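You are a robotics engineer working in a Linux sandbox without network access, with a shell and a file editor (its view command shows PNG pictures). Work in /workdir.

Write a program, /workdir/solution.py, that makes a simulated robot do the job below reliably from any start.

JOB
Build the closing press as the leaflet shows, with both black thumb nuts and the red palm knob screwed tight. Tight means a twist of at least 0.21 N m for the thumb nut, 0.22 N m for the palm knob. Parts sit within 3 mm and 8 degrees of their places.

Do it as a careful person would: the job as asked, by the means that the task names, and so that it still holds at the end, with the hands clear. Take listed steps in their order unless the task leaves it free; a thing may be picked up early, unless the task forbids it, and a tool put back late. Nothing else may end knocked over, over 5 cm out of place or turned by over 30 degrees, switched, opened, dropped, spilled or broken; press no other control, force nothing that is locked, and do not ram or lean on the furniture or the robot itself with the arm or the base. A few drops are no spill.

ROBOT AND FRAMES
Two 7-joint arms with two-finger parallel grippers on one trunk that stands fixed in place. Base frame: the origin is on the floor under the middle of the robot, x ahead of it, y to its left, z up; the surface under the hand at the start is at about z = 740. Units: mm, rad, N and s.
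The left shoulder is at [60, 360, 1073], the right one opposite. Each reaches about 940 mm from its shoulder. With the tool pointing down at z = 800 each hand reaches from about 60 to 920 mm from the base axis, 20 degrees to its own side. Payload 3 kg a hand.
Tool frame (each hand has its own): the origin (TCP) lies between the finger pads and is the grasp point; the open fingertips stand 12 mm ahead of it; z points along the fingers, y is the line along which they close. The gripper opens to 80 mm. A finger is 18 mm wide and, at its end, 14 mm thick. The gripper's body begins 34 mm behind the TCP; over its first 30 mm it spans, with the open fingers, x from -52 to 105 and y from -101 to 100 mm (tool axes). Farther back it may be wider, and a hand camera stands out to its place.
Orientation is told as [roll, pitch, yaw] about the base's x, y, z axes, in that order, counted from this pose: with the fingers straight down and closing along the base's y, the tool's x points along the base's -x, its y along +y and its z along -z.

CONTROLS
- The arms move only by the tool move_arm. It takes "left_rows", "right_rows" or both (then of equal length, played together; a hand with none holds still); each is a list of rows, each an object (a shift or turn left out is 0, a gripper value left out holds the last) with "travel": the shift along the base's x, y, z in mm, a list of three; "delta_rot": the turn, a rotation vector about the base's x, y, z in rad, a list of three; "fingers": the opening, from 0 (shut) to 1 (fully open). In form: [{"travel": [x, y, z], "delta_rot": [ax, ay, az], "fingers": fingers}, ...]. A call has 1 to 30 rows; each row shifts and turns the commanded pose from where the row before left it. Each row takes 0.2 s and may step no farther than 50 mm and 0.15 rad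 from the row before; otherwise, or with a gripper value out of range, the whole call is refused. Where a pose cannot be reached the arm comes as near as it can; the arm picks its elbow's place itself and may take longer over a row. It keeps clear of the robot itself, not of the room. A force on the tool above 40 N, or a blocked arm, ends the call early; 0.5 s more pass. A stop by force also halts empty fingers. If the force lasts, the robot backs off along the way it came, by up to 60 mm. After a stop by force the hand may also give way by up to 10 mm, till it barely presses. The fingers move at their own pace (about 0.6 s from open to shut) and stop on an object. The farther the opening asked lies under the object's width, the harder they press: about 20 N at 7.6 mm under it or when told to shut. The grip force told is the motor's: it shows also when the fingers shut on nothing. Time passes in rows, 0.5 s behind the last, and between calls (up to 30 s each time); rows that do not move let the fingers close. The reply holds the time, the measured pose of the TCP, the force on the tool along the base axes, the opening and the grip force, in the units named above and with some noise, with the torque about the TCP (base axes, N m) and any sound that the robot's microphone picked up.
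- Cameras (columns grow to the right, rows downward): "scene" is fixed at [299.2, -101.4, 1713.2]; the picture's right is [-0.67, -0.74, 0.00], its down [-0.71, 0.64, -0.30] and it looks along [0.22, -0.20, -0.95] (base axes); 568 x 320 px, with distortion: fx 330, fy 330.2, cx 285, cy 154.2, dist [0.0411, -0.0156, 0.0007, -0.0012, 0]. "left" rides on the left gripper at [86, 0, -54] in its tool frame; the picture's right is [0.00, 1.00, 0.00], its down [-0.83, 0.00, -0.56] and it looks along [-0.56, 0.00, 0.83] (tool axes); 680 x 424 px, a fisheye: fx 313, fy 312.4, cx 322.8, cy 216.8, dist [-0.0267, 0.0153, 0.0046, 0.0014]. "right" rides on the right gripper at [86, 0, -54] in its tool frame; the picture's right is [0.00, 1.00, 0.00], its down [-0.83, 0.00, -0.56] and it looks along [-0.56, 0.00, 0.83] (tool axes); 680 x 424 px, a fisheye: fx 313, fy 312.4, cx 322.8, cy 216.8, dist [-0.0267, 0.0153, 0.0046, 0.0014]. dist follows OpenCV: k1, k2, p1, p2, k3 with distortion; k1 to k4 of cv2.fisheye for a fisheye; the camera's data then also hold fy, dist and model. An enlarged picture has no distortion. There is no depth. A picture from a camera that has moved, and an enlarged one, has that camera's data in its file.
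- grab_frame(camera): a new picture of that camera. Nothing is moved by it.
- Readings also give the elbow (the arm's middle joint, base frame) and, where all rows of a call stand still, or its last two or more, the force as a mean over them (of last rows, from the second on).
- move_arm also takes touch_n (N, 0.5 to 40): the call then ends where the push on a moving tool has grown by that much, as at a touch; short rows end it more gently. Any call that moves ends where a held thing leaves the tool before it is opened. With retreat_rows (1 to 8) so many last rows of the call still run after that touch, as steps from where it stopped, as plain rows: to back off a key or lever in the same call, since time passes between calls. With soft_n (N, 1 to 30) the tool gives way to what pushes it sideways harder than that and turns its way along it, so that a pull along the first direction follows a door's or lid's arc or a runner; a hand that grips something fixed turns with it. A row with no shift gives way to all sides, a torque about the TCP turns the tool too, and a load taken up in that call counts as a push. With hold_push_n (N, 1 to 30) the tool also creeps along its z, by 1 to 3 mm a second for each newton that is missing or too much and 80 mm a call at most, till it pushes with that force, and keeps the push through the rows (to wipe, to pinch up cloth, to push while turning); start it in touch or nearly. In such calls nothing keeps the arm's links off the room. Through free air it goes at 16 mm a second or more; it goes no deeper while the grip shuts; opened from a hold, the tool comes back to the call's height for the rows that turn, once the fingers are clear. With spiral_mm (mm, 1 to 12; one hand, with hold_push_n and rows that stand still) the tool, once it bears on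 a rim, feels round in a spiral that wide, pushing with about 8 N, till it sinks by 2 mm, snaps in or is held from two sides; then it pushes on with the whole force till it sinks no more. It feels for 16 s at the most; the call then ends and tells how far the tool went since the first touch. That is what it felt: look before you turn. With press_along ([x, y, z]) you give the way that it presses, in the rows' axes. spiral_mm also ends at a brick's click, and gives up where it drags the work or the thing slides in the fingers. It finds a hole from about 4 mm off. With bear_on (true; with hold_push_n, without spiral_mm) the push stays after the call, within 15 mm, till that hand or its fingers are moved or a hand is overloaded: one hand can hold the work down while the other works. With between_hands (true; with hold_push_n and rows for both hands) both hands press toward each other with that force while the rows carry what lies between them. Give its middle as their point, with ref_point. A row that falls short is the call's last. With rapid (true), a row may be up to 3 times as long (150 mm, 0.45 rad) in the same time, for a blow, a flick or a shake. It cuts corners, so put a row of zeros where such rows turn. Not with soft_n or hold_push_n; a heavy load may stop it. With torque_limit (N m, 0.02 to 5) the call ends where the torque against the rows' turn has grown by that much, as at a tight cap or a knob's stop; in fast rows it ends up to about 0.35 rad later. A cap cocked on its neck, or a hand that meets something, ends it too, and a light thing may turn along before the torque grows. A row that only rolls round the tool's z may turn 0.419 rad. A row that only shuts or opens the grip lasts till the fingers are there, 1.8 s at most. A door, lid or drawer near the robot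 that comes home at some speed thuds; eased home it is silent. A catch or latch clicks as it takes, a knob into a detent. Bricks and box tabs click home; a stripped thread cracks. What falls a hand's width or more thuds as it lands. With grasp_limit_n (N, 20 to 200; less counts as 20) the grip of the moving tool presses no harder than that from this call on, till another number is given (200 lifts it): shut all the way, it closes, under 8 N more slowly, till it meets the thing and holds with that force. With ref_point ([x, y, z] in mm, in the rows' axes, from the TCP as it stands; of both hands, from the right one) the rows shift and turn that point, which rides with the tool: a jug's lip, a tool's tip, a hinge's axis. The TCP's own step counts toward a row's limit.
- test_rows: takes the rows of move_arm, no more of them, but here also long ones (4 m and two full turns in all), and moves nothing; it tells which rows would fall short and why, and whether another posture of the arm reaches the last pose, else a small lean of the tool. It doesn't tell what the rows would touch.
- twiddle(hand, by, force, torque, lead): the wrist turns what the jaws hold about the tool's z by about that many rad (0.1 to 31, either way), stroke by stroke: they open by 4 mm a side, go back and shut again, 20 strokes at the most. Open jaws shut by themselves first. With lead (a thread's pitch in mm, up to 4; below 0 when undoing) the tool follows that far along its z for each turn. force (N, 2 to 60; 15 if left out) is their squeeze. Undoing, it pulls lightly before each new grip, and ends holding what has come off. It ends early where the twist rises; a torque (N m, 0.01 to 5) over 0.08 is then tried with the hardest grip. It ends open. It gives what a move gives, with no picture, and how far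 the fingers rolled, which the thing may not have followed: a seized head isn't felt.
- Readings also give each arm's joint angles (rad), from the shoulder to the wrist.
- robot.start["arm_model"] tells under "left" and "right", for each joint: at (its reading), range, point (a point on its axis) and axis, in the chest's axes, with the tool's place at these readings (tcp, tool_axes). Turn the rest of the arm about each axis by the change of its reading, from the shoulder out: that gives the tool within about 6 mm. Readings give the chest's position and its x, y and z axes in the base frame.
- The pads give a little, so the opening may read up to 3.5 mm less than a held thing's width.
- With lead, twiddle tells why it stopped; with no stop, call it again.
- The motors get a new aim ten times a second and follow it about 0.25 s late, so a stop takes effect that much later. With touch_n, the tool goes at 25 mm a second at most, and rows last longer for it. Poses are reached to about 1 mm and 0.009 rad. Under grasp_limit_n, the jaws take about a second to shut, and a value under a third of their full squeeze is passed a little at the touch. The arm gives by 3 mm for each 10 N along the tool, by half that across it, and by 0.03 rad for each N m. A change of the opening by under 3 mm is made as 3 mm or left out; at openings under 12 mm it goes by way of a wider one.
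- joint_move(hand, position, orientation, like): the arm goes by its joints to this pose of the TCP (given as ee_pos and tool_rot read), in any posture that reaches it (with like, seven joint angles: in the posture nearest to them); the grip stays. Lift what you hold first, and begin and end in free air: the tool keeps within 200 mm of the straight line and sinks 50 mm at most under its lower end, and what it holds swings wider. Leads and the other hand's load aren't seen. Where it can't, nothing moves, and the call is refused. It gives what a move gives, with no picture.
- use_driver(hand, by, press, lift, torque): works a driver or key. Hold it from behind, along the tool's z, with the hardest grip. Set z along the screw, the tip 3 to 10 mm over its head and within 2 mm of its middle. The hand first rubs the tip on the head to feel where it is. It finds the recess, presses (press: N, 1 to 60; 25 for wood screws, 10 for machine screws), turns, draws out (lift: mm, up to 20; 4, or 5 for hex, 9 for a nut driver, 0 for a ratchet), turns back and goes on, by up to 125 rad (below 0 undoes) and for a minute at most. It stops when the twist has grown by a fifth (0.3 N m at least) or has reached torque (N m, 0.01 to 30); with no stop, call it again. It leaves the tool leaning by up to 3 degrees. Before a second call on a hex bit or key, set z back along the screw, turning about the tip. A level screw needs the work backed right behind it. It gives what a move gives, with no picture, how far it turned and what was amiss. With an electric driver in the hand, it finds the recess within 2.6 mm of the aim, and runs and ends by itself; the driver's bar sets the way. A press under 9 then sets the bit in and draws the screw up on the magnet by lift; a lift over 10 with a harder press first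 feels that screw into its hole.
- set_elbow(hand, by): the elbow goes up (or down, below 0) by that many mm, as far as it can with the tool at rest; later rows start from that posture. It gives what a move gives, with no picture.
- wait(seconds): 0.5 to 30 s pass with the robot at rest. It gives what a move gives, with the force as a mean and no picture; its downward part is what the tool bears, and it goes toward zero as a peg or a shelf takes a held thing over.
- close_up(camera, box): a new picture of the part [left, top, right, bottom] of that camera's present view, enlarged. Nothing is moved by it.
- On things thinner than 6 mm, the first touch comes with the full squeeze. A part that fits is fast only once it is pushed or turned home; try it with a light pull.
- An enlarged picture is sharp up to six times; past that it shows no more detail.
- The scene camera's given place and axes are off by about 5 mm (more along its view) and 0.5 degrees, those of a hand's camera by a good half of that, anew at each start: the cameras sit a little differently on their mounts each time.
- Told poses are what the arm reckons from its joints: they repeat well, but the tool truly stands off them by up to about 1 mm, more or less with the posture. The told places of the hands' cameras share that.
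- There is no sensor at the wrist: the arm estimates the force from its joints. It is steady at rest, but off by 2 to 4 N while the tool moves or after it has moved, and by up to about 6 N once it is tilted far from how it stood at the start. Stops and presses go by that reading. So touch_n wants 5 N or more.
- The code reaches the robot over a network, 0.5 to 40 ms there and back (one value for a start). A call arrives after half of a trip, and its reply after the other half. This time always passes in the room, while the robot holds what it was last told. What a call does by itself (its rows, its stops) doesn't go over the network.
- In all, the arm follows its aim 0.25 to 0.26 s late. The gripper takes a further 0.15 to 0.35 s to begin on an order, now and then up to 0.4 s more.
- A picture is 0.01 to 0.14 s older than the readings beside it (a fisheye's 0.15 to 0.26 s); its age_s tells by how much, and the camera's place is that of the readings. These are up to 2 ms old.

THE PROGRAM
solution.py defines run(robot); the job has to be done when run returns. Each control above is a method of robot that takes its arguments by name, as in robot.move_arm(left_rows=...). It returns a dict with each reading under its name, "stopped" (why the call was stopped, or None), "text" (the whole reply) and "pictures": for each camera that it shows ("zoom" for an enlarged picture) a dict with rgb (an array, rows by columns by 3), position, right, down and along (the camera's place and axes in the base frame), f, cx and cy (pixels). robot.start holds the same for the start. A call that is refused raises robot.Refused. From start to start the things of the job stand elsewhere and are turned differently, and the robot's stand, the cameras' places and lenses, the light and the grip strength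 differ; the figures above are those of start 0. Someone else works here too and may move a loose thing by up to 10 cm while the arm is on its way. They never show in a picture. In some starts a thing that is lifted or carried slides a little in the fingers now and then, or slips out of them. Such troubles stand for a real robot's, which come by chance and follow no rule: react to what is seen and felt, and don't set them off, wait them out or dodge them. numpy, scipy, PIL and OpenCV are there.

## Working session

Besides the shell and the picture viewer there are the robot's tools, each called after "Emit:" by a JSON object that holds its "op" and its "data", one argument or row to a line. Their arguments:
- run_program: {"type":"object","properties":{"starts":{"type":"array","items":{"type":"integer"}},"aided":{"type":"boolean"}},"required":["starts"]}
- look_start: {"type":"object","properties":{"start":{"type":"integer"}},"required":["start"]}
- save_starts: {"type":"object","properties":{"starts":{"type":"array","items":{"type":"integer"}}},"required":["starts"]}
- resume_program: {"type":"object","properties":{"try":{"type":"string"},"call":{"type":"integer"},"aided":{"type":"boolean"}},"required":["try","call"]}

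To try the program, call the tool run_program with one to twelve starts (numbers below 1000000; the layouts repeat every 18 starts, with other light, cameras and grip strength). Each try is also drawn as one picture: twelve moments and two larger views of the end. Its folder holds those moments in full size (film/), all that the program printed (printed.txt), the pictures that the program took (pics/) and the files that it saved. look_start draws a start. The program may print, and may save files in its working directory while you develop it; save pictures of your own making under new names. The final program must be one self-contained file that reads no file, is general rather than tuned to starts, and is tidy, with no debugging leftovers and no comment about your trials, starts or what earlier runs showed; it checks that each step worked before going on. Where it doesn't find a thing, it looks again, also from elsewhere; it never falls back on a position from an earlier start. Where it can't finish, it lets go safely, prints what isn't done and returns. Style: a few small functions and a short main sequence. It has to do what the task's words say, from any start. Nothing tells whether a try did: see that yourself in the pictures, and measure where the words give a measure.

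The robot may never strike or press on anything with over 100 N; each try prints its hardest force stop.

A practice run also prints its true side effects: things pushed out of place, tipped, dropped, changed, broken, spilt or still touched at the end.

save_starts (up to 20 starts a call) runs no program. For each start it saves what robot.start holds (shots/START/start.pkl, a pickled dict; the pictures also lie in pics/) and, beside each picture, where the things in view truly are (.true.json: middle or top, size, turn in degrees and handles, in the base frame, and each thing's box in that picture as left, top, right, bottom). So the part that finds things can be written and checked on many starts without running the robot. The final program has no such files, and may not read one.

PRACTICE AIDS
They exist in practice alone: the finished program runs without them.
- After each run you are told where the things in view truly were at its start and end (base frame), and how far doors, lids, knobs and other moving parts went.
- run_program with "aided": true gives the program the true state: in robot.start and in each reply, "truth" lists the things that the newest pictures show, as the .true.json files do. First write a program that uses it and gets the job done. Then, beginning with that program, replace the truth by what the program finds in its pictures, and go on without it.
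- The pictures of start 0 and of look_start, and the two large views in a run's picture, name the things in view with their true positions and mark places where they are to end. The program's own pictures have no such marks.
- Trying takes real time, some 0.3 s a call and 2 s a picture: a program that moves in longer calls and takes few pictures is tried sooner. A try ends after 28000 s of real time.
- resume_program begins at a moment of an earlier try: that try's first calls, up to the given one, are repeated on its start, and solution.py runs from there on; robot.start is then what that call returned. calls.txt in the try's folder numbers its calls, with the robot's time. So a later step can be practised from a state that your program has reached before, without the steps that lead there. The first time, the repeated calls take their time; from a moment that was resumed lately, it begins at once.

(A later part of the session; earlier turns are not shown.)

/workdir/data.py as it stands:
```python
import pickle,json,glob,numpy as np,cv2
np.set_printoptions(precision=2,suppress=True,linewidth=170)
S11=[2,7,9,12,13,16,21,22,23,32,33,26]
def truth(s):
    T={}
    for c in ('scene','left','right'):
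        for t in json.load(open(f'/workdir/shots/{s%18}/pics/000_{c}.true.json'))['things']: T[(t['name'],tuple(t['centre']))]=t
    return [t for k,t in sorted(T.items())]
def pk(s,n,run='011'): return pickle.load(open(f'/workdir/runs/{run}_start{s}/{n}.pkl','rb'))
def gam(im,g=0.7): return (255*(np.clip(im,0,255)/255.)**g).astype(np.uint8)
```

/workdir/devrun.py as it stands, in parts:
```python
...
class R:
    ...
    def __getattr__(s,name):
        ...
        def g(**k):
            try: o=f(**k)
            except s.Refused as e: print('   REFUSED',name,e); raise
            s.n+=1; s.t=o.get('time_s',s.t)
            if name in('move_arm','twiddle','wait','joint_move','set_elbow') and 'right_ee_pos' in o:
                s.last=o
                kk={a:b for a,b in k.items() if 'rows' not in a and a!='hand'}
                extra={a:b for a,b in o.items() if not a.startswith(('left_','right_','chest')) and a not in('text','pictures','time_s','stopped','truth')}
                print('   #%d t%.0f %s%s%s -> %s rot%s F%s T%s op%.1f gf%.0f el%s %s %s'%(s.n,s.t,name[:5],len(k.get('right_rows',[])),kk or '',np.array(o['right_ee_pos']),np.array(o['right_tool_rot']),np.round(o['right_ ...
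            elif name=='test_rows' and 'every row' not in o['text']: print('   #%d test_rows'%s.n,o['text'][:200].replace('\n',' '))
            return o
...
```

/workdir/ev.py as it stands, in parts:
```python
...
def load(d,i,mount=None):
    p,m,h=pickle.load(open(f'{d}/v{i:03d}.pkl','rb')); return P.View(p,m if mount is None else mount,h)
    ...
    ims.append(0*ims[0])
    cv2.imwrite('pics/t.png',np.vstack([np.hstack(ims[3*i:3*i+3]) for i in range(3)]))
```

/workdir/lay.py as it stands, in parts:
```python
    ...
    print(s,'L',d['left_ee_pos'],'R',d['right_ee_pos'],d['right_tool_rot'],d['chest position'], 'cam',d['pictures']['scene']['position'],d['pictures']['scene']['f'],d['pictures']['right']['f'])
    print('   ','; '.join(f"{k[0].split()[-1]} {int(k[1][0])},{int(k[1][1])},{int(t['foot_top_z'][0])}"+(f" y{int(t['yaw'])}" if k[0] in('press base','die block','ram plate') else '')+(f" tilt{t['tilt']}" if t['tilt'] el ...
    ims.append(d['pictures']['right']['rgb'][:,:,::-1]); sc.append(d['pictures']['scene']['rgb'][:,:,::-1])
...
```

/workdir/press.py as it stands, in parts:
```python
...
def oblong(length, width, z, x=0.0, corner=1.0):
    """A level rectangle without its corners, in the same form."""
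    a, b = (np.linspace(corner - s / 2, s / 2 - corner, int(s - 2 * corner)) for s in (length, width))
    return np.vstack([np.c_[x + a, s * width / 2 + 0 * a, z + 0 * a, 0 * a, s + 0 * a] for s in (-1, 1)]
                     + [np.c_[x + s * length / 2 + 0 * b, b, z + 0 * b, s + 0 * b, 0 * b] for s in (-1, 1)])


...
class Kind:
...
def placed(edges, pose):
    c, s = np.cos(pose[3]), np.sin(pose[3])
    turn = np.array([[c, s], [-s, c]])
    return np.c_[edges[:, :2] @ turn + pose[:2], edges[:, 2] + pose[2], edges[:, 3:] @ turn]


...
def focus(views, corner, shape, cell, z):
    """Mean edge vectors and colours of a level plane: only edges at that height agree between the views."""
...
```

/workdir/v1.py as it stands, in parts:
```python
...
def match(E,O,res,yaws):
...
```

Emit:
{"op": "run_program", "data": {
  "starts": [110,111,112,113,114,115,116,117],
  "aided": true
}}

```text
start 110: the program ran to its end; ended at 358 s after 247 calls; force stops 1, the hardest at 40 N; side effects: press palm on the floor; press nest is still touched; picture: runs/016_start110/film.png
truly, at the start (base frame, mm): press base middle [418.0, -299.0, 796.0], turned -100.0 degrees; die block middle [264.0, -266.0, 748.0], turned -93.0 degrees; ram plate middle [547.0, -278.0, 762.0], turned -88.0 degrees; keeper bar middle [351.0, -547.0, 745.0], turned -145.0 degrees; lock nest middle [390.0, -153.0, 753.0], turned -107.0 degrees; locating pin middle [403.0, -83.0, 759.0], turned 29.0 degrees; punch middle [389.0, -24.0, 762.0], turned 18.0 degrees; stop collar middle [448.0, -104.0, 754.0], turned 100.0 degrees; return spring middle [248.0, -393.0, 758.0], turned 154.0 degrees; lock nest middle [252.0, -21.0, 753.0], turned -96.0 degrees; locating pin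 middle [277.0, -168.0, 759.0], turned 169.0 degrees; punch middle [512.0, -51.0, 762.0], turned -60.0 degrees; stop collar middle [512.0, -133.0, 754.0], turned -165.0 degrees; return spring middle [298.0, -393.0, 758.0], turned -29.0 degrees; thumb nut middle [502.0, -480.0, 748.0], turned 36.0 degrees; thumb nut middle [544.0, -413.0, 748.0], turned -15.0 degrees
truly, at the end (base frame, mm): press base middle [418.0, -299.0, 796.0], turned -100.0 degrees; die block middle [264.0, -266.0, 748.0], turned -93.0 degrees; ram plate middle [547.0, -278.0, 762.0], turned -88.0 degrees; keeper bar middle [351.0, -547.0, 745.0], turned -145.0 degrees; lock nest middle [390.0, -153.0, 753.0], turned -107.0 degrees; locating pin middle [423.0, -81.0, 746.0], turned 80.0 degrees; punch middle [389.0, -24.0, 762.0], turned 18.0 degrees; stop collar middle [448.0, -104.0, 754.0], turned 100.0 degrees; return spring middle [269.0, -399.0, 758.0], turned 150.0 degrees; lock nest middle [153.0, -124.0, 750.0], turned 130.0 degrees; locating pin middle [390.0, -84.0, 746.0], turned 154.0 degrees; punch middle [588.0, 47.0, 746.0], turned -8.0 degrees; stop collar middle [482.0, -162.0, 750.0], turned 111.0 degrees; return spring middle [299.0, -393.0, 758.0], turned -29.0 degrees; thumb nut middle [374.0, -461.0, 748.0], turned -169.0 degrees; thumb nut middle [544.0, -413.0, 748.0], turned -15.0 degrees

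start 111: the program ran to its end; ended at 353 s after 251 calls; force stops 0; side effects: press nut on the floor; press palm on the floor; picture: runs/016_start111/film.png
truly, at the start (base frame, mm): press base middle [526.0, -303.0, 796.0], turned -93.0 degrees; die block middle [358.0, -242.0, 748.0], turned -92.0 degrees; ram plate middle [642.0, -337.0, 762.0], turned -93.0 degrees; keeper bar middle [419.0, -517.0, 745.0], turned -138.0 degrees; lock nest middle [315.0, -60.0, 753.0], turned -69.0 degrees; locating pin middle [468.0, -116.0, 759.0], turned -140.0 degrees; punch middle [413.0, -311.0, 762.0], turned 1.0 degrees; stop collar middle [534.0, -129.0, 754.0], turned -91.0 degrees; return spring middle [299.0, -313.0, 758.0], turned -129.0 degrees; lock nest middle [604.0, -95.0, 753.0], turned -31.0 degrees; locating pin middle [535.0, -4.0, 759.0], turned -157.0 degrees; punch middle [408.0, -228.0, 762.0], turned 141.0 degrees; stop collar middle [636.0, -202.0, 754.0], turned -143.0 degrees; return spring middle [481.0, -472.0, 758.0], turned 60.0 degrees; thumb nut middle [387.0, -382.0, 748.0], turned -69.0 degrees; thumb nut middle [345.0, -470.0, 748.0], turned -176.0 degrees
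truly, at the end (base frame, mm): press base middle [526.0, -303.0, 796.0], turned -93.0 degrees; die block middle [358.0, -242.0, 748.0], turned -92.0 degrees; ram plate middle [642.0, -337.0, 762.0], turned -93.0 degrees; keeper bar middle [419.0, -517.0, 745.0], turned -138.0 degrees; lock nest middle [363.0, -165.0, 753.0], turned -116.0 degrees; locating pin middle [567.0, 10.0, 746.0], turned 172.0 degrees; punch middle [429.0, -220.0, 746.0], turned -42.0 degrees; stop collar middle [534.0, -129.0, 754.0], turned -91.0 degrees; return spring middle [317.0, -286.0, 750.0], turned 153.0 degrees; lock nest middle [604.0, -95.0, 753.0], turned -31.0 degrees; locating pin middle [535.0, -4.0, 759.0], turned -157.0 degrees; punch middle [408.0, -228.0, 762.0], turned 141.0 degrees; stop collar middle [617.0, -238.0, 751.0], turned 135.0 degrees; return spring middle [481.0, -472.0, 758.0], turned 60.0 degrees; thumb nut middle [68.0, -947.0, 14.0], turned 88.0 degrees; thumb nut middle [345.0, -470.0, 748.0], turned -176.0 degrees

start 112: the program ran to its end; ended at 360 s after 253 calls; force stops 0; side effects: none; picture: runs/016_start112/film.png
truly, at the start (base frame, mm): press base middle [495.0, -290.0, 796.0], turned -90.0 degrees; die block middle [353.0, -302.0, 748.0], turned -92.0 degrees; ram plate middle [621.0, -296.0, 762.0], turned -89.0 degrees; keeper bar middle [480.0, -452.0, 745.0], turned -134.0 degrees; lock nest middle [302.0, -52.0, 753.0], turned 56.0 degrees; locating pin middle [538.0, -136.0, 759.0], turned 173.0 degrees; punch middle [370.0, -178.0, 762.0], turned -21.0 degrees; stop collar middle [618.0, -125.0, 754.0], turned 30.0 degrees; return spring middle [490.0, -529.0, 758.0], turned 95.0 degrees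; lock nest middle [665.0, -295.0, 753.0], turned 90.0 degrees; locating pin middle [328.0, -134.0, 759.0], turned -154.0 degrees; punch middle [394.0, -397.0, 762.0], turned 56.0 degrees; stop collar middle [571.0, -285.0, 754.0], turned 178.0 degrees; return spring middle [418.0, -522.0, 758.0], turned 105.0 degrees; thumb nut middle [384.0, -462.0, 748.0], turned 42.0 degrees; thumb nut middle [631.0, -538.0, 748.0], turned -168.0 degrees
truly, at the end (base frame, mm): press base middle [495.0, -290.0, 796.0], turned -90.0 degrees; die block middle [353.0, -302.0, 748.0], turned -92.0 degrees; ram plate middle [621.0, -296.0, 762.0], turned -89.0 degrees; keeper bar middle [480.0, -452.0, 745.0], turned -134.0 degrees; lock nest middle [302.0, -52.0, 753.0], turned 55.0 degrees; locating pin middle [538.0, -136.0, 759.0], turned 173.0 degrees; punch middle [370.0, -178.0, 762.0], turned -21.0 degrees; stop collar middle [618.0, -125.0, 754.0], turned 30.0 degrees; return spring middle [511.0, -576.0, 750.0], turned -98.0 degrees; lock nest middle [660.0, -296.0, 749.0], turned 89.0 degrees; locating pin middle [306.0, -82.0, 746.0], turned -25.0 degrees; punch middle [432.0, -306.0, 746.0], turned 51.0 degrees; stop collar middle [559.0, -286.0, 754.0], turned 167.0 degrees; return spring middle [418.0, -522.0, 758.0], turned 105.0 degrees; thumb nut middle [327.0, -428.0, 748.0], turned 71.0 degrees; thumb nut middle [631.0, -538.0, 748.0], turned -168.0 degrees

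start 113: the program ran to its end; ended at 345 s after 238 calls; force stops 0; side effects: none; picture: runs/016_start113/film.png
truly, at the start (base frame, mm): press base middle [604.0, -320.0, 796.0], turned -98.0 degrees; die block middle [414.0, -108.0, 748.0], turned -91.0 degrees; ram plate middle [724.0, -340.0, 762.0], turned -103.0 degrees; keeper bar middle [499.0, -266.0, 745.0], turned 177.0 degrees; lock nest middle [589.0, -128.0, 753.0], turned 154.0 degrees; locating pin middle [710.0, -174.0, 759.0], turned 35.0 degrees; punch middle [424.0, -212.0, 762.0], turned -54.0 degrees; stop collar middle [487.0, -414.0, 754.0], turned 114.0 degrees; return spring middle [745.0, -506.0, 758.0], turned 149.0 degrees; lock nest middle [729.0, -129.0, 753.0], turned 86.0 degrees; locating pin middle [512.0, -323.0, 759.0], turned -122.0 degrees; punch middle [465.0, -330.0, 762.0], turned 118.0 degrees; stop collar middle [676.0, -132.0, 754.0], turned -8.0 degrees; return spring middle [472.0, -510.0, 758.0], turned -137.0 degrees; thumb nut middle [811.0, -566.0, 748.0], turned -175.0 degrees; thumb nut middle [561.0, -514.0, 748.0], turned -55.0 degrees
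truly, at the end (base frame, mm): press base middle [604.0, -320.0, 796.0], turned -98.0 degrees; die block middle [414.0, -108.0, 748.0], turned -91.0 degrees; ram plate middle [724.0, -340.0, 762.0], turned -103.0 degrees; keeper bar middle [499.0, -266.0, 745.0], turned 177.0 degrees; lock nest middle [589.0, -128.0, 753.0], turned 154.0 degrees; locating pin middle [806.0, -71.0, 746.0], turned 172.0 degrees; punch middle [424.0, -212.0, 762.0], turned -54.0 degrees; stop collar middle [450.0, -383.0, 750.0], turned 45.0 degrees; return spring middle [745.0, -506.0, 758.0], turned 149.0 degrees; lock nest middle [727.0, -220.0, 753.0], turned 92.0 degrees; locating pin middle [512.0, -323.0, 759.0], turned -122.0 degrees; punch middle [529.0, -293.0, 746.0], turned 121.0 degrees; stop collar middle [676.0, -132.0, 754.0], turned -8.0 degrees; return spring middle [403.0, -557.0, 758.0], turned -136.0 degrees; thumb nut middle [811.0, -566.0, 748.0], turned -175.0 degrees; thumb nut middle [419.0, -631.0, 748.0], turned 28.0 degrees

start 114: the program ran to its end; ended at 358 s after 253 calls; force stops 0; side effects: none; picture: runs/016_start114/film.png
truly, at the start (base frame, mm): press base middle [495.0, -290.0, 796.0], turned -90.0 degrees; die block middle [367.0, -232.0, 748.0], turned 40.0 degrees; ram plate middle [620.0, -344.0, 762.0], turned -86.0 degrees; keeper bar middle [360.0, -383.0, 745.0], turned -7.0 degrees; lock nest middle [500.0, -66.0, 753.0], turned 111.0 degrees; locating pin middle [546.0, -42.0, 759.0], turned 155.0 degrees; punch middle [574.0, -163.0, 762.0], turned -138.0 degrees; stop collar middle [670.0, -54.0, 754.0], turned -33.0 degrees; return spring middle [471.0, -530.0, 758.0], turned 69.0 degrees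; lock nest middle [558.0, -106.0, 753.0], turned 131.0 degrees; locating pin middle [486.0, -154.0, 759.0], turned 48.0 degrees; punch middle [325.0, -151.0, 762.0], turned -85.0 degrees; stop collar middle [641.0, -152.0, 754.0], turned 169.0 degrees; return spring middle [517.0, -549.0, 758.0], turned 163.0 degrees; thumb nut middle [515.0, -434.0, 748.0], turned 120.0 degrees; thumb nut middle [528.0, -497.0, 748.0], turned 136.0 degrees
truly, at the end (base frame, mm): press base middle [495.0, -290.0, 796.0], turned -90.0 degrees; die block middle [367.0, -232.0, 748.0], turned 40.0 degrees; ram plate middle [620.0, -344.0, 762.0], turned -86.0 degrees; keeper bar middle [360.0, -383.0, 745.0], turned -7.0 degrees; lock nest middle [472.0, -76.0, 749.0], turned 111.0 degrees; locating pin middle [558.0, -19.0, 746.0], turned 152.0 degrees; punch middle [586.0, -146.0, 746.0], turned 169.0 degrees; stop collar middle [649.0, -87.0, 750.0], turned -33.0 degrees; return spring middle [471.0, -530.0, 758.0], turned 69.0 degrees; lock nest middle [558.0, -106.0, 753.0], turned 131.0 degrees; locating pin middle [538.0, -56.0, 746.0], turned 9.0 degrees; punch middle [325.0, -151.0, 762.0], turned -85.0 degrees; stop collar middle [641.0, -152.0, 754.0], turned 169.0 degrees; return spring middle [538.0, -532.0, 750.0], turned 100.0 degrees; thumb nut middle [410.0, -431.0, 748.0], turned 154.0 degrees; thumb nut middle [528.0, -497.0, 748.0], turned 136.0 degrees

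start 115: the program ran to its end; ended at 307 s after 217 calls; force stops 0; side effects: none; picture: runs/016_start115/film.png
truly, at the start (base frame, mm): press base middle [695.0, -332.0, 796.0], turned -90.0 degrees; die block middle [547.0, -249.0, 748.0], turned 146.0 degrees; ram plate middle [811.0, -368.0, 762.0], turned 105.0 degrees; keeper bar middle [731.0, -514.0, 745.0], turned 28.0 degrees; lock nest middle [839.0, -184.0, 753.0], turned -82.0 degrees; locating pin middle [710.0, -121.0, 759.0], turned 177.0 degrees; punch middle [704.0, -152.0, 762.0], turned -13.0 degrees; stop collar middle [506.0, -116.0, 754.0], turned 89.0 degrees; return spring middle [627.0, -600.0, 758.0], turned -50.0 degrees; lock nest middle [788.0, -166.0, 753.0], turned -161.0 degrees; locating pin middle [535.0, -458.0, 759.0], turned -113.0 degrees; punch middle [595.0, -458.0, 762.0], turned -150.0 degrees; stop collar middle [745.0, -60.0, 754.0], turned -93.0 degrees; return spring middle [605.0, -323.0, 758.0], turned -96.0 degrees; thumb nut middle [778.0, -227.0, 748.0], turned -68.0 degrees; thumb nut middle [591.0, -533.0, 748.0], turned 169.0 degrees
truly, at the end (base frame, mm): press base middle [695.0, -332.0, 796.0], turned -90.0 degrees; die block middle [547.0, -249.0, 748.0], turned 146.0 degrees; ram plate middle [811.0, -368.0, 762.0], turned 105.0 degrees; keeper bar middle [731.0, -514.0, 745.0], turned 28.0 degrees; lock nest middle [848.0, -183.0, 749.0], turned -82.0 degrees; locating pin middle [804.0, -45.0, 746.0], turned -31.0 degrees; punch middle [821.0, -45.0, 751.0], turned -114.0 degrees; stop collar middle [506.0, -116.0, 754.0], turned 89.0 degrees; return spring middle [626.0, -652.0, 750.0], turned 17.0 degrees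; lock nest middle [788.0, -166.0, 753.0], turned -161.0 degrees; locating pin middle [535.0, -458.0, 759.0], turned -113.0 degrees; punch middle [595.0, -458.0, 762.0], turned -150.0 degrees; stop collar middle [774.0, -31.0, 750.0], turned -28.0 degrees; return spring middle [605.0, -323.0, 758.0], turned -96.0 degrees; thumb nut middle [778.0, -227.0, 748.0], turned -68.0 degrees; thumb nut middle [569.0, -591.0, 748.0], turned -133.0 degrees

start 116: the program ran to its end; ended at 337 s after 232 calls; force stops 0; side effects: press collar on the floor; picture: runs/016_start116/film.png
truly, at the start (base frame, mm): press base middle [643.0, -343.0, 796.0], turned -83.0 degrees; die block middle [506.0, -274.0, 748.0], turned -113.0 degrees; ram plate middle [744.0, -361.0, 762.0], turned -92.0 degrees; keeper bar middle [544.0, -497.0, 745.0], turned 106.0 degrees; lock nest middle [705.0, -153.0, 753.0], turned 54.0 degrees; locating pin middle [733.0, -58.0, 759.0], turned -143.0 degrees; punch middle [629.0, -93.0, 762.0], turned -117.0 degrees; stop collar middle [465.0, -179.0, 754.0], turned 32.0 degrees; return spring middle [746.0, -612.0, 758.0], turned 74.0 degrees; lock nest middle [680.0, -205.0, 753.0], turned -180.0 degrees; locating pin middle [516.0, -53.0, 759.0], turned -90.0 degrees; punch middle [470.0, -94.0, 762.0], turned -109.0 degrees; stop collar middle [780.0, -213.0, 754.0], turned -43.0 degrees; return spring middle [799.0, -565.0, 758.0], turned 141.0 degrees; thumb nut middle [750.0, -508.0, 748.0], turned 127.0 degrees; thumb nut middle [499.0, -582.0, 748.0], turned -143.0 degrees
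truly, at the end (base frame, mm): press base middle [643.0, -343.0, 796.0], turned -83.0 degrees; die block middle [506.0, -274.0, 748.0], turned -113.0 degrees; ram plate middle [744.0, -361.0, 762.0], turned -92.0 degrees; keeper bar middle [544.0, -497.0, 745.0], turned 106.0 degrees; lock nest middle [705.0, -153.0, 753.0], turned 54.0 degrees; locating pin middle [725.0, -86.0, 746.0], turned 173.0 degrees; punch middle [649.0, -71.0, 746.0], turned -65.0 degrees; stop collar middle [265.0, 433.0, 10.0], turned -44.0 degrees; return spring middle [746.0, -612.0, 758.0], turned 74.0 degrees; lock nest middle [747.0, -220.0, 749.0], turned -4.0 degrees; locating pin middle [516.0, -53.0, 759.0], turned -90.0 degrees; punch middle [470.0, -94.0, 762.0], turned -109.0 degrees; stop collar middle [780.0, -213.0, 754.0], turned -43.0 degrees; return spring middle [809.0, -585.0, 750.0], turned 173.0 degrees; thumb nut middle [665.0, -569.0, 748.0], turned 71.0 degrees; thumb nut middle [499.0, -582.0, 748.0], turned -143.0 degrees

start 117: the program ran to its end; ended at 353 s after 248 calls; force stops 0; side effects: press spring on the floor; press nut on the floor; picture: runs/016_start117/film.png
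truly, at the start (base frame, mm): press base middle [539.0, -426.0, 796.0], turned -94.0 degrees; die block middle [421.0, -412.0, 748.0], turned 106.0 degrees; ram plate middle [680.0, -506.0, 762.0], turned -85.0 degrees; keeper bar middle [487.0, -611.0, 745.0], turned -18.0 degrees; lock nest middle [709.0, -247.0, 753.0], turned -19.0 degrees; locating pin middle [532.0, -275.0, 759.0], turned -65.0 degrees; punch middle [404.0, -313.0, 762.0], turned 35.0 degrees; stop collar middle [597.0, -271.0, 754.0], turned -137.0 degrees; return spring middle [366.0, -627.0, 758.0], turned 54.0 degrees; lock nest middle [494.0, -682.0, 753.0], turned 94.0 degrees; locating pin middle [533.0, -184.0, 759.0], turned 146.0 degrees; punch middle [598.0, -603.0, 762.0], turned -8.0 degrees; stop collar middle [614.0, -168.0, 754.0], turned -37.0 degrees; return spring middle [507.0, -749.0, 758.0], turned 93.0 degrees; thumb nut middle [403.0, -695.0, 748.0], turned -115.0 degrees; thumb nut middle [601.0, -694.0, 748.0], turned 101.0 degrees
truly, at the end (base frame, mm): press base middle [539.0, -426.0, 796.0], turned -94.0 degrees; die block middle [421.0, -412.0, 748.0], turned 106.0 degrees; ram plate middle [680.0, -506.0, 762.0], turned -85.0 degrees; keeper bar middle [487.0, -611.0, 745.0], turned -18.0 degrees; lock nest middle [709.0, -247.0, 753.0], turned -19.0 degrees; locating pin middle [532.0, -275.0, 759.0], turned -65.0 degrees; punch middle [490.0, -336.0, 746.0], turned 164.0 degrees; stop collar middle [571.0, -303.0, 750.0], turned 7.0 degrees; return spring middle [366.0, -627.0, 758.0], turned 54.0 degrees; lock nest middle [479.0, -605.0, 763.0], turned -158.0 degrees; locating pin middle [585.0, -72.0, 746.0], turned -9.0 degrees; punch middle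 [598.0, -603.0, 762.0], turned -8.0 degrees; stop collar middle [614.0, -168.0, 754.0], turned -37.0 degrees; return spring middle [671.0, -1116.0, 10.0], turned 92.0 degrees; thumb nut middle [403.0, -695.0, 748.0], turned -115.0 degrees; thumb nut middle [265.0, -876.0, 8.0], turned 23.0 degrees
```

```bash
cd /workdir; python - <<'EOF'
import pickle,glob
from ev import *
ims=[]
for d in sorted(glob.glob('runs/016_*')):
    dr,T=pickle.load(open(d+'/dropped.pkl','rb'))
    print(d[-3:],[ (t['name'].split()[-1],t['tilt'],t['foot_top_z'][1]) for t in T if t['tilt']>3])
    try: C=pickle.load(open(d+'/close.pkl','rb'))
    except Exception as e: print('no close'); continue
    seen=set()
    for name,at,a,b in C:
        if name in seen: continue
        t=[t for t in T if t['name']==name and np.allclose(t['centre'],at)]
        if t and t[0]['tilt']<3: continue
        seen.add(name)
        im=gam(load(d,b).picture['rgb'])[...,::-1].copy(); im=cv2.resize(im,(200,200),interpolation=cv2.INTER_AREA)
        cv2.putText(im,'%s %s %s'%(d[-3:],name.split()[-1],t[0]['tilt'] if t else ''),(2,14),0,0.45,(0,255,0)); ims.append(im)
while len(ims)%8: ims.append(0*ims[0])
cv2.imwrite('pics/t.png',np.vstack([np.hstack(ims[i:i+8]) for i in range(0,len(ims),8)]))
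EOF
```

```text
110 [('pin', 83, 758.0), ('nest', 90, 759.0), ('pin', 83, 758.0), ('punch', 85, 758.0), ('collar', 90, 761.0), ('nut', 180, 756.0)]
111 [('pin', 83, 757.0), ('punch', 85, 755.0), ('spring', 90, 765.0), ('collar', 90, 762.0), ('nut', 90, 33.0)]
112 [('spring', 90, 761.0), ('nest', 90, 759.0), ('pin', 83, 758.0), ('punch', 85, 755.0), ('nut', 180, 756.0)]
113 [('pin', 83, 758.0), ('collar', 90, 764.0), ('nest', 90, 766.0), ('punch', 85, 755.0)]
114 [('nest', 90, 759.0), ('pin', 83, 756.0), ('punch', 85, 756.0), ('collar', 90, 761.0), ('pin', 83, 756.0), ('spring', 90, 765.0)]
115 [('nest', 90, 759.0), ('pin', 83, 756.0), ('punch', 101, 765.0), ('spring', 90, 765.0), ('collar', 90, 765.0)]
116 [('pin', 83, 758.0), ('punch', 85, 756.0), ('collar', 90, 25.0), ('nest', 90, 759.0), ('spring', 90, 765.0)]
117 [('punch', 85, 757.0), ('collar', 90, 764.0), ('nest', 90, 776.0), ('pin', 83, 758.0), ('spring', 90, 25.0), ('nut', 180, 16.0)]
```

View /workdir/pics/t.png

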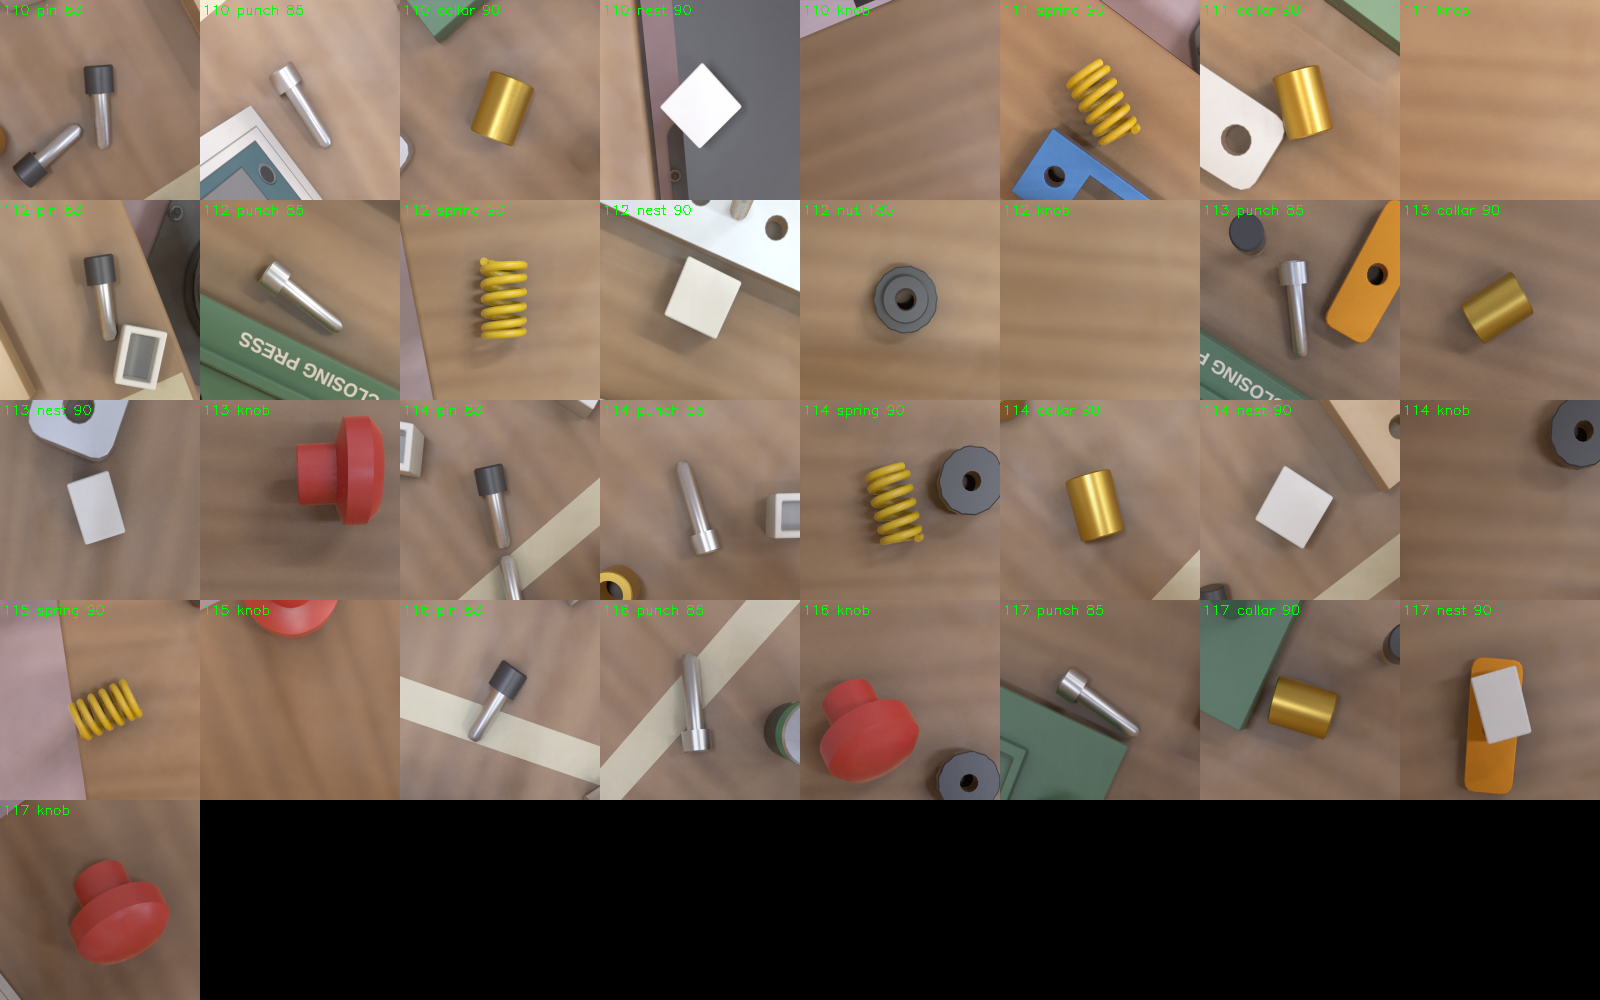

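```bash
cd /workdir; cat > bench.py <<'EOF'
# survey datasets: (dir, view numbers, base, mount, truth things or None)
from ev import *
import re,os
def surveys(d):
    """list of (first view, steps done, pkl name)"""
    L=open(d+'/log.txt').read().split('\n'); out=[]; k=0; inside=False
    for l in L:
        if l.startswith(' >survey'): k+=1; inside=True
        m=re.match(r'  fit f\d+ .* v(\d+)-(\d+)',l)
        if inside and m and int(m[2])-int(m[1])==15: out.append((int(m[1]),'survey%s.pkl'%('' if k==1 else k))); inside=False
    return out
def get(d,k):
    v0,name=surveys(d)[k]; base,mount,loose,cl=pickle.load(open(f'{d}/{name}','rb'))
    return [load(d,i,mount) for i in range(v0,v0+16)],base,mount,loose
def fallen(d): return pickle.load(open(d+'/dropped.pkl','rb'))[1]
EOF
python - <<'EOF'
from bench import *
ims=[]
for d in sorted(glob.glob('runs/016_*')):
    V,base,mount,loose=get(d,1)
    for t in fallen(d):
        if t['tilt']>3 and t['centre'][2]>700 and t['name']!='thumb nut':
            z=t['centre'][2]+(9 if 'nest' in t['name'] else 0)
            e,c=P.focus(V,np.array(t['centre'][:2])-36,(72,72),1,z)
            a=np.clip(np.exp(c[...,:1]+np.dstack([-c[...,2]/1.5,0*c[...,0],c[...,1]/1.5]))*1.3-20,0,255).astype(np.uint8)
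            f=((e[...,:3]+1j*e[...,3:])**2).sum(2)
            h=cv2.cvtColor(np.dstack([(np.angle(f)%(2*np.pi))*90/np.pi,255+0*f.real,np.clip(abs(f)*400,0,255)]).astype(np.uint8),cv2.COLOR_HSV2BGR)
            ims.append(cv2.resize(np.vstack([a,h]),None,fx=1.8,fy=1.8))
while len(ims)%12: ims.append(0*ims[0])
cv2.imwrite('pics/t.png',np.vstack([np.hstack(ims[i:i+12]) for i in range(0,len(ims),12)]))
EOF
```

```text
(no output)
```

View /workdir/pics/t.png

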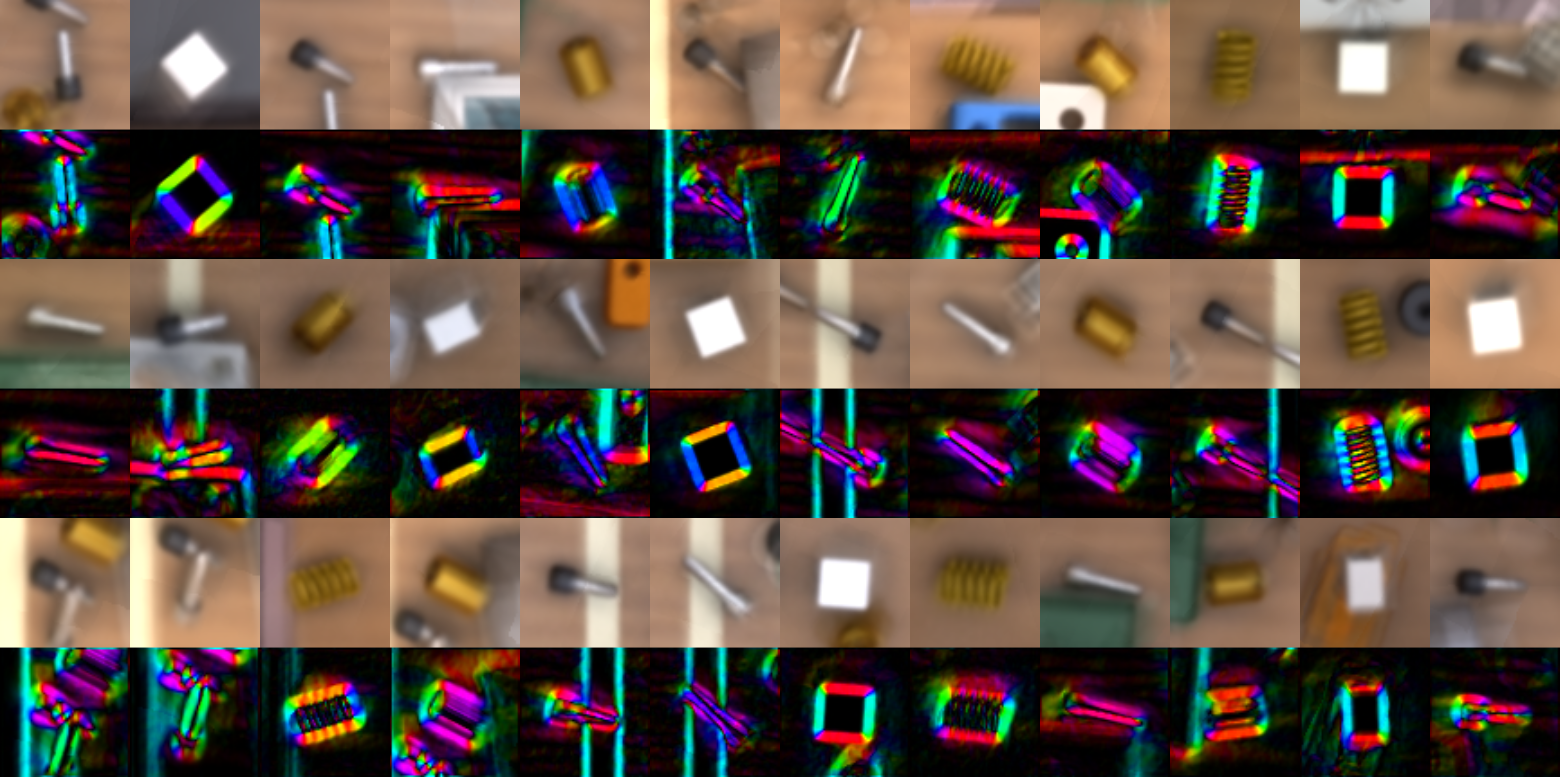

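```bash
cd /workdir; cp press.py press_014.py; cat > ly.py <<'EOF'
from bench import *
from press import Kind,Grip,oblong,ring
def shank(z,x0,x1):
    o=oblong(x1-x0,8,z,(x0+x1)/2); return o[o[:,3]>=0]
LY={'locating pin':[Kind('lying pin',(38,14),[oblong(12,14,7,-13),shank(7,-7,19)],(-.3,-.18,-.27))],
 'punch':[Kind('lying punch',(44,14),[oblong(10,14,7,-17),shank(7,-12,22)],(.3,-.2,-.26))],
 'stop collar':[Kind('lying collar',(28,21.6),[oblong(28,21.6,11,corner=2)],(-.2,.2,1.0))],
 'return spring':[Kind('lying spring',(34,21.6),[oblong(34,21.6,11,corner=2)],(-.2,.05,1.1))],
 'lock nest':[Kind('lying nest',(27,26),[oblong(27,26,19)],(.6,-.25,-.26)),Kind('lying nest2',(27,19),[oblong(27,19,26)],(.6,-.25,-.26))],
 'palm knob':[Kind('lying knob',(36,44),[oblong(16,44,22,-10,corner=3),oblong(20,25,22,8)[oblong(20,25,22,8)[:,3]>=0]],(-.34,1.22,-.12))]}
def det(views,kind,corner,extent,count=6,cell=1):
    shape = [int(side / cell) for side in extent]
    edge, colour = P.focus(views, corner, shape, cell, P.TABLE + kind.rims[0][0, 2])
    field = ((edge[..., :3] + 1j * edge[..., 3:]) ** 2).sum(2)
    half = int(np.hypot(*kind.size) / 2 / cell) + 2
    best, yaws = np.full(shape, -1.0), np.zeros(shape)
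    for yaw in [0] if kind.round else np.arange(0, 2*np.pi, 1.8 / half):
        rim = P.placed(kind.edges, [0, 0, 0, yaw])
        pattern = np.zeros((2 * half + 1, 2 * half + 1), np.complex64)
        np.add.at(pattern, tuple(np.round(rim[:, :2].T / cell + half).astype(int)), (rim[:, 3:] @ [1, 1j]) ** 2 / len(rim))
        score = sum(cv2.filter2D(part(field).copy(), -1, part(pattern).copy(), borderType=cv2.BORDER_CONSTANT) for part in (np.real, np.imag))
        yaws[score > best], best = yaw, np.maximum(best, score)
    wood = np.median(colour[colour[..., 0] > 0][::7], axis=0)
    found = []
    for _ in range(60):
        at = np.unravel_index(best.argmax(), best.shape)
        pose = np.r_[corner + cell * np.array(at), P.TABLE, yaws[at]]
        rim = P.placed(kind.rims[0], pose)
        inside = np.round((rim[:, :2] - 1.8 * cell * rim[:, 3:] - corner) / cell).astype(int).clip(0, np.array(shape) - 1)
        seen = np.median(colour[tuple(inside.T)], axis=0) - wood
        miss = (seen - kind.colour) / (np.array([0.4, 0.2, 0.2]) + 0.2 * np.abs(kind.colour))
        found.append((best[at] * np.exp(-0.25 * miss @ miss), pose,best[at],seen,_))
        cv2.circle(best, (int(at[1]), int(at[0])), 12 // cell, -1, -1)
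    return sorted(found, key=lambda item: -item[0])
if __name__=='__main__':
  import time
  for d in sorted(glob.glob('runs/016_*')):
    V,base,mount,loose=get(d,1); T=fallen(d); corner,extent=base[:2]-[300,390],(600,820)
    for name,ks in LY.items():
        tt=[t for t in T if t['name']==name and t['tilt']>3 and t['centre'][2]>700]
        if not tt and name!='palm knob': continue
        F=sorted([(f,k) for k in ks for f in det(V,k,corner,extent)],key=lambda a:-a[0][0])
        s=''
        for t in tt:
            r=[(i,f) for i,(f,k) in enumerate(F) if np.hypot(*(f[1][:2]-t['centre'][:2]))<10]
            s+=' TRUE rank %d sc %.2f raw %.2f(#%d) col %s err %.0f'%(r[0][0],r[0][1][0],r[0][1][2],r[0][1][4],r[0][1][3],np.hypot(*(r[0][1][1][:2]-t['centre'][:2]))) if r else ' MISS'
        fl=[f for f,k in F if all(np.hypot(*(f[1][:2]-t['centre'][:2]))>15 for t in tt)][:2]
        print(d[-3:],name.split()[-1],s,'| false',[('%.2f'%f[0],f[1][:2].round().tolist()) for f in fl],fl[0][3] if name=='palm knob' else '')
EOF
time python ly.py
```

```text
110 pin  TRUE rank 0 sc 0.46 raw 0.48(#0) col [-0.48 -0.15 -0.22] err 0 TRUE rank 1 sc 0.35 raw 0.39(#1) col [-0.58 -0.13 -0.2 ] err 0 | false [('0.19', [589.0, 62.0]), ('0.18', [612.0, -439.0])] 
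110 punch  TRUE rank 0 sc 0.31 raw 0.32(#3) col [ 0.37 -0.24 -0.25] err 3 | false [('0.29', [611.0, -436.0]), ('0.28', [407.0, -82.0])] 
110 collar  TRUE rank 0 sc 0.58 raw 0.60(#0) col [-0.3   0.17  0.87] err 2 | false [('0.31', [337.0, -557.0]), ('0.27', [367.0, -536.0])] 
110 nest  TRUE rank 0 sc 0.73 raw 0.74(#0) col [ 0.72 -0.27 -0.27] err 1 | false [('0.70', [390.0, -153.0]), ('0.26', [543.0, -363.0])] 
110 knob  | false [('0.03', [322.0, -132.0]), ('0.03', [283.0, -132.0])] [-0.11  0.07  0.11]
111 pin  TRUE rank 0 sc 0.25 raw 0.28(#0) col [-0.64 -0.18 -0.27] err 3 | false [('0.19', [704.0, -499.0]), ('0.18', [428.0, -216.0])] 
111 punch  TRUE rank 2 sc 0.25 raw 0.30(#1) col [-0.   -0.12 -0.16] err 2 | false [('0.31', [690.0, -117.0]), ('0.27', [698.0, 58.0])] 
111 collar  TRUE rank 3 sc 0.35 raw 0.39(#11) col [-0.26  0.1   0.8 ] err 3 | false [('0.39', [434.0, -504.0]), ('0.38', [406.0, -529.0])] 
111 spring  TRUE rank 0 sc 0.44 raw 0.47(#2) col [-0.3   0.03  0.93] err 0 | false [('0.32', [617.0, -237.0]), ('0.28', [428.0, -509.0])] 
111 knob  | false [('0.04', [369.0, -131.0]), ('0.03', [382.0, -131.0])] [-0.19  0.04  0.02]
112 pin  TRUE rank 0 sc 0.31 raw 0.37(#0) col [-0.63 -0.11 -0.18] err 2 | false [('0.28', [429.0, -308.0]), ('0.23', [648.0, -301.0])] 
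112 punch  TRUE rank 0 sc 0.32 raw 0.37(#0) col [ 0.   -0.17 -0.15] err 2 | false [('0.29', [702.0, -119.0]), ('0.29', [705.0, -142.0])] 
112 spring  TRUE rank 0 sc 0.56 raw 0.57(#0) col [-0.25  0.05  1.  ] err 1 | false [('0.20', [471.0, -460.0]), ('0.19', [488.0, -444.0])] 
112 nest  TRUE rank 0 sc 0.74 raw 0.75(#0) col [ 0.7  -0.27 -0.28] err 1 | false [('0.44', [303.0, -54.0]), ('0.26', [758.0, -506.0])] 
112 knob  | false [('0.23', [622.0, -417.0]), ('0.03', [421.0, -132.0])] [-0.43  1.3  -0.11]
113 pin  TRUE rank 0 sc 0.33 raw 0.36(#0) col [-0.39 -0.29 -0.31] err 1 | false [('0.24', [526.0, -295.0]), ('0.23', [808.0, -100.0])] 
113 punch  TRUE rank 0 sc 0.29 raw 0.30(#1) col [ 0.15 -0.17 -0.24] err 0 | false [('0.27', [817.0, -113.0]), ('0.26', [797.0, 5.0])] 
113 collar  TRUE rank 0 sc 0.46 raw 0.52(#0) col [-0.44  0.21  0.84] err 1 | false [('0.32', [481.0, -266.0]), ('0.30', [518.0, -270.0])] 
113 nest  TRUE rank 0 sc 0.72 raw 0.73(#0) col [ 0.68 -0.24 -0.26] err 2 | false [('0.66', [590.0, -130.0]), ('0.22', [806.0, -456.0])] 
113 knob  | false [('0.29', [622.0, -519.0]), ('0.04', [737.0, -219.0])] [-0.39  1.31 -0.12]
114 pin  TRUE rank 0 sc 0.28 raw 0.31(#1) col [-0.59 -0.16 -0.23] err 2 TRUE rank 1 sc 0.27 raw 0.34(#0) col [-0.7  -0.12 -0.2 ] err 0 | false [('0.23', [585.0, -147.0]), ('0.17', [592.0, -270.0])] 
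114 punch  TRUE rank 2 sc 0.27 raw 0.37(#0) col [ 0.02 -0.05 -0.07] err 1 | false [('0.32', [684.0, -158.0]), ('0.27', [692.0, -537.0])] 
114 collar  TRUE rank 1 sc 0.46 raw 0.47(#5) col [-0.31  0.22  0.89] err 4 | false [('0.52', [535.0, -534.0]), ('0.41', [343.0, -381.0])] 
114 spring  TRUE rank 0 sc 0.62 raw 0.64(#0) col [-0.31  0.07  0.99] err 2 | false [('0.35', [652.0, -88.0]), ('0.20', [349.0, -382.0])] 
114 nest  TRUE rank 0 sc 0.76 raw 0.78(#0) col [ 0.74 -0.25 -0.25] err 2 | false [('0.70', [560.0, -106.0]), ('0.22', [685.0, -295.0])] 
114 knob  | false [('0.03', [422.0, -132.0]), ('0.03', [462.0, -81.0])] [-0.16  0.06  0.11]
115 pin  MISS | false [('0.24', [814.0, -60.0]), ('0.22', [827.0, -46.0])] 
115 punch  TRUE rank 12 sc 0.22 raw 0.30(#0) col [ 0.05 -0.05 -0.06] err 6 | false [('0.28', [919.0, -118.0]), ('0.25', [917.0, -177.0])] 
115 collar  TRUE rank 1 sc 0.43 raw 0.47(#4) col [-0.32  0.13  0.81] err 2 | false [('0.44', [624.0, -650.0]), ('0.34', [746.0, -507.0])] 
115 spring  TRUE rank 0 sc 0.57 raw 0.59(#0) col [-0.32  0.06  0.97] err 1 | false [('0.34', [774.0, -31.0]), ('0.19', [741.0, -509.0])] 
115 nest  TRUE rank 0 sc 0.70 raw 0.70(#0) col [ 0.67 -0.26 -0.27] err 0 | false [('0.67', [788.0, -167.0]), ('0.26', [913.0, -510.0])] 
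115 knob  | false [('0.04', [582.0, -182.0]), ('0.03', [569.0, -183.0])] [-0.23  0.06  0.09]
116 pin  TRUE rank 0 sc 0.26 raw 0.30(#0) col [-0.62 -0.14 -0.21] err 1 | false [('0.20', [844.0, -235.0]), ('0.18', [647.0, -76.0])] 
116 punch  TRUE rank 6 sc 0.25 raw 0.30(#1) col [ 0.12 -0.13 -0.09] err 2 | false [('0.31', [844.0, -238.0]), ('0.28', [846.0, -259.0])] 
116 spring  TRUE rank 0 sc 0.45 raw 0.45(#2) col [-0.3   0.05  1.13] err 2 | false [('0.24', [541.0, -486.0]), ('0.20', [548.0, -509.0])] 
116 nest  TRUE rank 0 sc 0.74 raw 0.74(#0) col [ 0.66 -0.26 -0.26] err 1 | false [('0.70', [706.0, -154.0]), ('0.20', [859.0, -372.0])] 
116 knob  | false [('0.28', [634.0, -617.0]), ('0.04', [525.0, -203.0])] [-0.45  1.34 -0.09]
117 pin  TRUE rank 0 sc 0.30 raw 0.35(#0) col [-0.63 -0.19 -0.26] err 1 | false [('0.21', [489.0, -335.0]), ('0.19', [754.0, -712.0])] 
117 punch  TRUE rank 11 sc 0.23 raw 0.31(#0) col [ 0.01 -0.11 -0.06] err 2 | false [('0.30', [736.0, -330.0]), ('0.29', [737.0, -352.0])] 
117 collar  TRUE rank 0 sc 0.46 raw 0.50(#2) col [-0.38  0.15  0.86] err 0 | false [('0.34', [506.0, -617.0]), ('0.21', [366.0, -627.0])] 
117 nest  TRUE rank 1 sc 0.33 raw 0.35(#1) col [ 0.43 -0.17 -0.21] err 3 | false [('0.67', [709.0, -248.0]), ('0.23', [764.0, -721.0])] 
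117 knob  | false [('0.23', [686.0, -708.0]), ('0.04', [706.0, -255.0])] [-0.33  1.35 -0.13]
real	2m41.012s
user	2m41.950s
sys	0m0.813s
```

```bash
cd /workdir; python - <<'EOF'
import re,glob,collections,numpy as np
np.set_printoptions(precision=2,suppress=True,linewidth=200)
Q=collections.defaultdict(list); D=collections.defaultdict(list)
for d in sorted(glob.glob('runs/01[456]_*')):
    ctx=''
    for l in open(d+'/log.txt'):
        m=re.match(r' >(take|measure_place|seated) ',l)
        if m: ctx=m[1]; 
        if l.startswith('STEP'): step=re.search(r'\((\D+?) (base|die block|ram plate) ',l)[1]
        m=re.match(r'  meas f(\d+) (.*) v\d+-\d+ .* d \[(.*)\] q \[(.*)\]',l)
        if m:
            q=np.array(m[4].split(),float); key=(ctx,m[2]+(' for '+step if ctx=='measure_place' else ''))
            Q[key].append(q.min()); D[key].append(np.array(m[3].split(),float))
        if 'NOT SEATED' in l: print(d,step,'NOT SEATED',last)
        if 'meas f' in l: last=l.strip()
for k in sorted(Q): 
    q=np.sort(Q[k]); dd=np.array(D[k]); print(k,len(q),q[:6],'med %.2f'%np.median(q), ('dz %.1f..%.1f dxy %.1f'%(dd[:,2].min(),dd[:,2].max(),np.abs(dd[:,:2]).max())) if k[0]=='seated' else '')
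EOF
```

```text
('measure_place', 'base for die block') 10 [0.56 0.57 0.65 0.68 0.7  0.71] med 0.70 
('measure_place', 'base for ram plate') 9 [0.25 0.49 0.51 0.63 0.66 0.69] med 0.66 
('measure_place', 'base for return spring') 19 [0.35 0.54 0.55 0.57 0.59 0.6 ] med 0.68 
('measure_place', 'base for stop collar') 20 [0.42 0.45 0.45 0.48 0.48 0.5 ] med 0.73 
('measure_place', 'die block for locating pin') 20 [0.51 0.81 0.85 0.85 0.89 0.89] med 0.90 
('measure_place', 'die block for lock nest') 21 [0.87 0.88 0.89 0.9  0.9  0.9 ] med 0.90 
('measure_place', 'ram plate for keeper bar') 7 [0.37 0.44 0.48 0.62 0.63 0.65] med 0.62 
('measure_place', 'ram plate for palm knob') 7 [0.32 0.37 0.42 0.42 0.44 0.45] med 0.42 
('measure_place', 'ram plate for punch') 16 [0.31 0.42 0.43 0.45 0.47 0.49] med 0.68 
('measure_place', 'ram plate for thumb nut') 18 [0.44 0.45 0.47 0.48 0.48 0.51] med 0.64 
('seated', 'die block') 10 [0.93 0.95 0.95 0.98 0.98 0.99] med 0.98 dz -0.7..0.5 dxy 1.4
('seated', 'keeper bar') 7 [0.84 0.86 0.87 0.87 0.88 0.89] med 0.87 dz -0.4..0.7 dxy 1.4
('seated', 'locating pin') 20 [0.65 0.88 0.92 0.93 0.93 0.93] med 0.95 dz -1.7..0.2 dxy 1.1
('seated', 'lock nest') 20 [0.65 0.88 0.89 0.9  0.9  0.9 ] med 0.91 dz -1.1..1.1 dxy 1.6
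('seated', 'palm knob') 6 [0.62 0.63 0.64 0.64 0.66 0.85] med 0.64 dz 0.3..1.1 dxy 0.6
('seated', 'punch') 15 [0.57 0.58 0.62 0.69 0.7  0.73] med 0.75 dz -0.9..0.5 dxy 1.1
('seated', 'ram plate') 9 [0.46 0.6  0.68 0.7  0.73 0.75] med 0.73 dz -0.3..0.9 dxy 1.1
('seated', 'return spring') 19 [0.39 0.45 0.46 0.46 0.47 0.48] med 0.56 dz -1.8..0.8 dxy 1.1
('seated', 'stop collar') 20 [0.34 0.38 0.4  0.41 0.43 0.44] med 0.46 dz -0.3..1.6 dxy 0.9
('seated', 'thumb nut') 17 [0.69 0.7  0.7  0.71 0.72 0.72] med 0.76 dz -0.6..1.1 dxy 1.9
('take', 'die block') 23 [0.04 0.53 0.59 0.73 0.73 0.77] med 0.89 
('take', 'keeper bar') 17 [0.95 0.95 0.97 0.97 0.97 0.98] med 0.98 
('take', 'locating pin') 38 [0.86 0.87 0.87 0.88 0.89 0.89] med 0.92 
('take', 'lock nest') 43 [0.57 0.58 0.61 0.63 0.64 0.66] med 0.76 
('take', 'palm knob') 25 [0.47 0.6  0.64 0.66 0.67 0.68] med 0.70 
('take', 'punch') 37 [0.06 0.07 0.45 0.67 0.71 0.71] med 0.84 
('take', 'ram plate') 11 [0.03 0.33 0.37 0.57 0.6  0.71] med 0.71 
('take', 'return spring') 39 [0.02 0.04 0.11 0.54 0.56 0.58] med 0.69 
('take', 'stop collar') 39 [0.01 0.02 0.7  0.71 0.72 0.72] med 0.82 
('take', 'thumb nut') 36 [0.71 0.74 0.76 0.77 0.79 0.79] med 0.83 
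```

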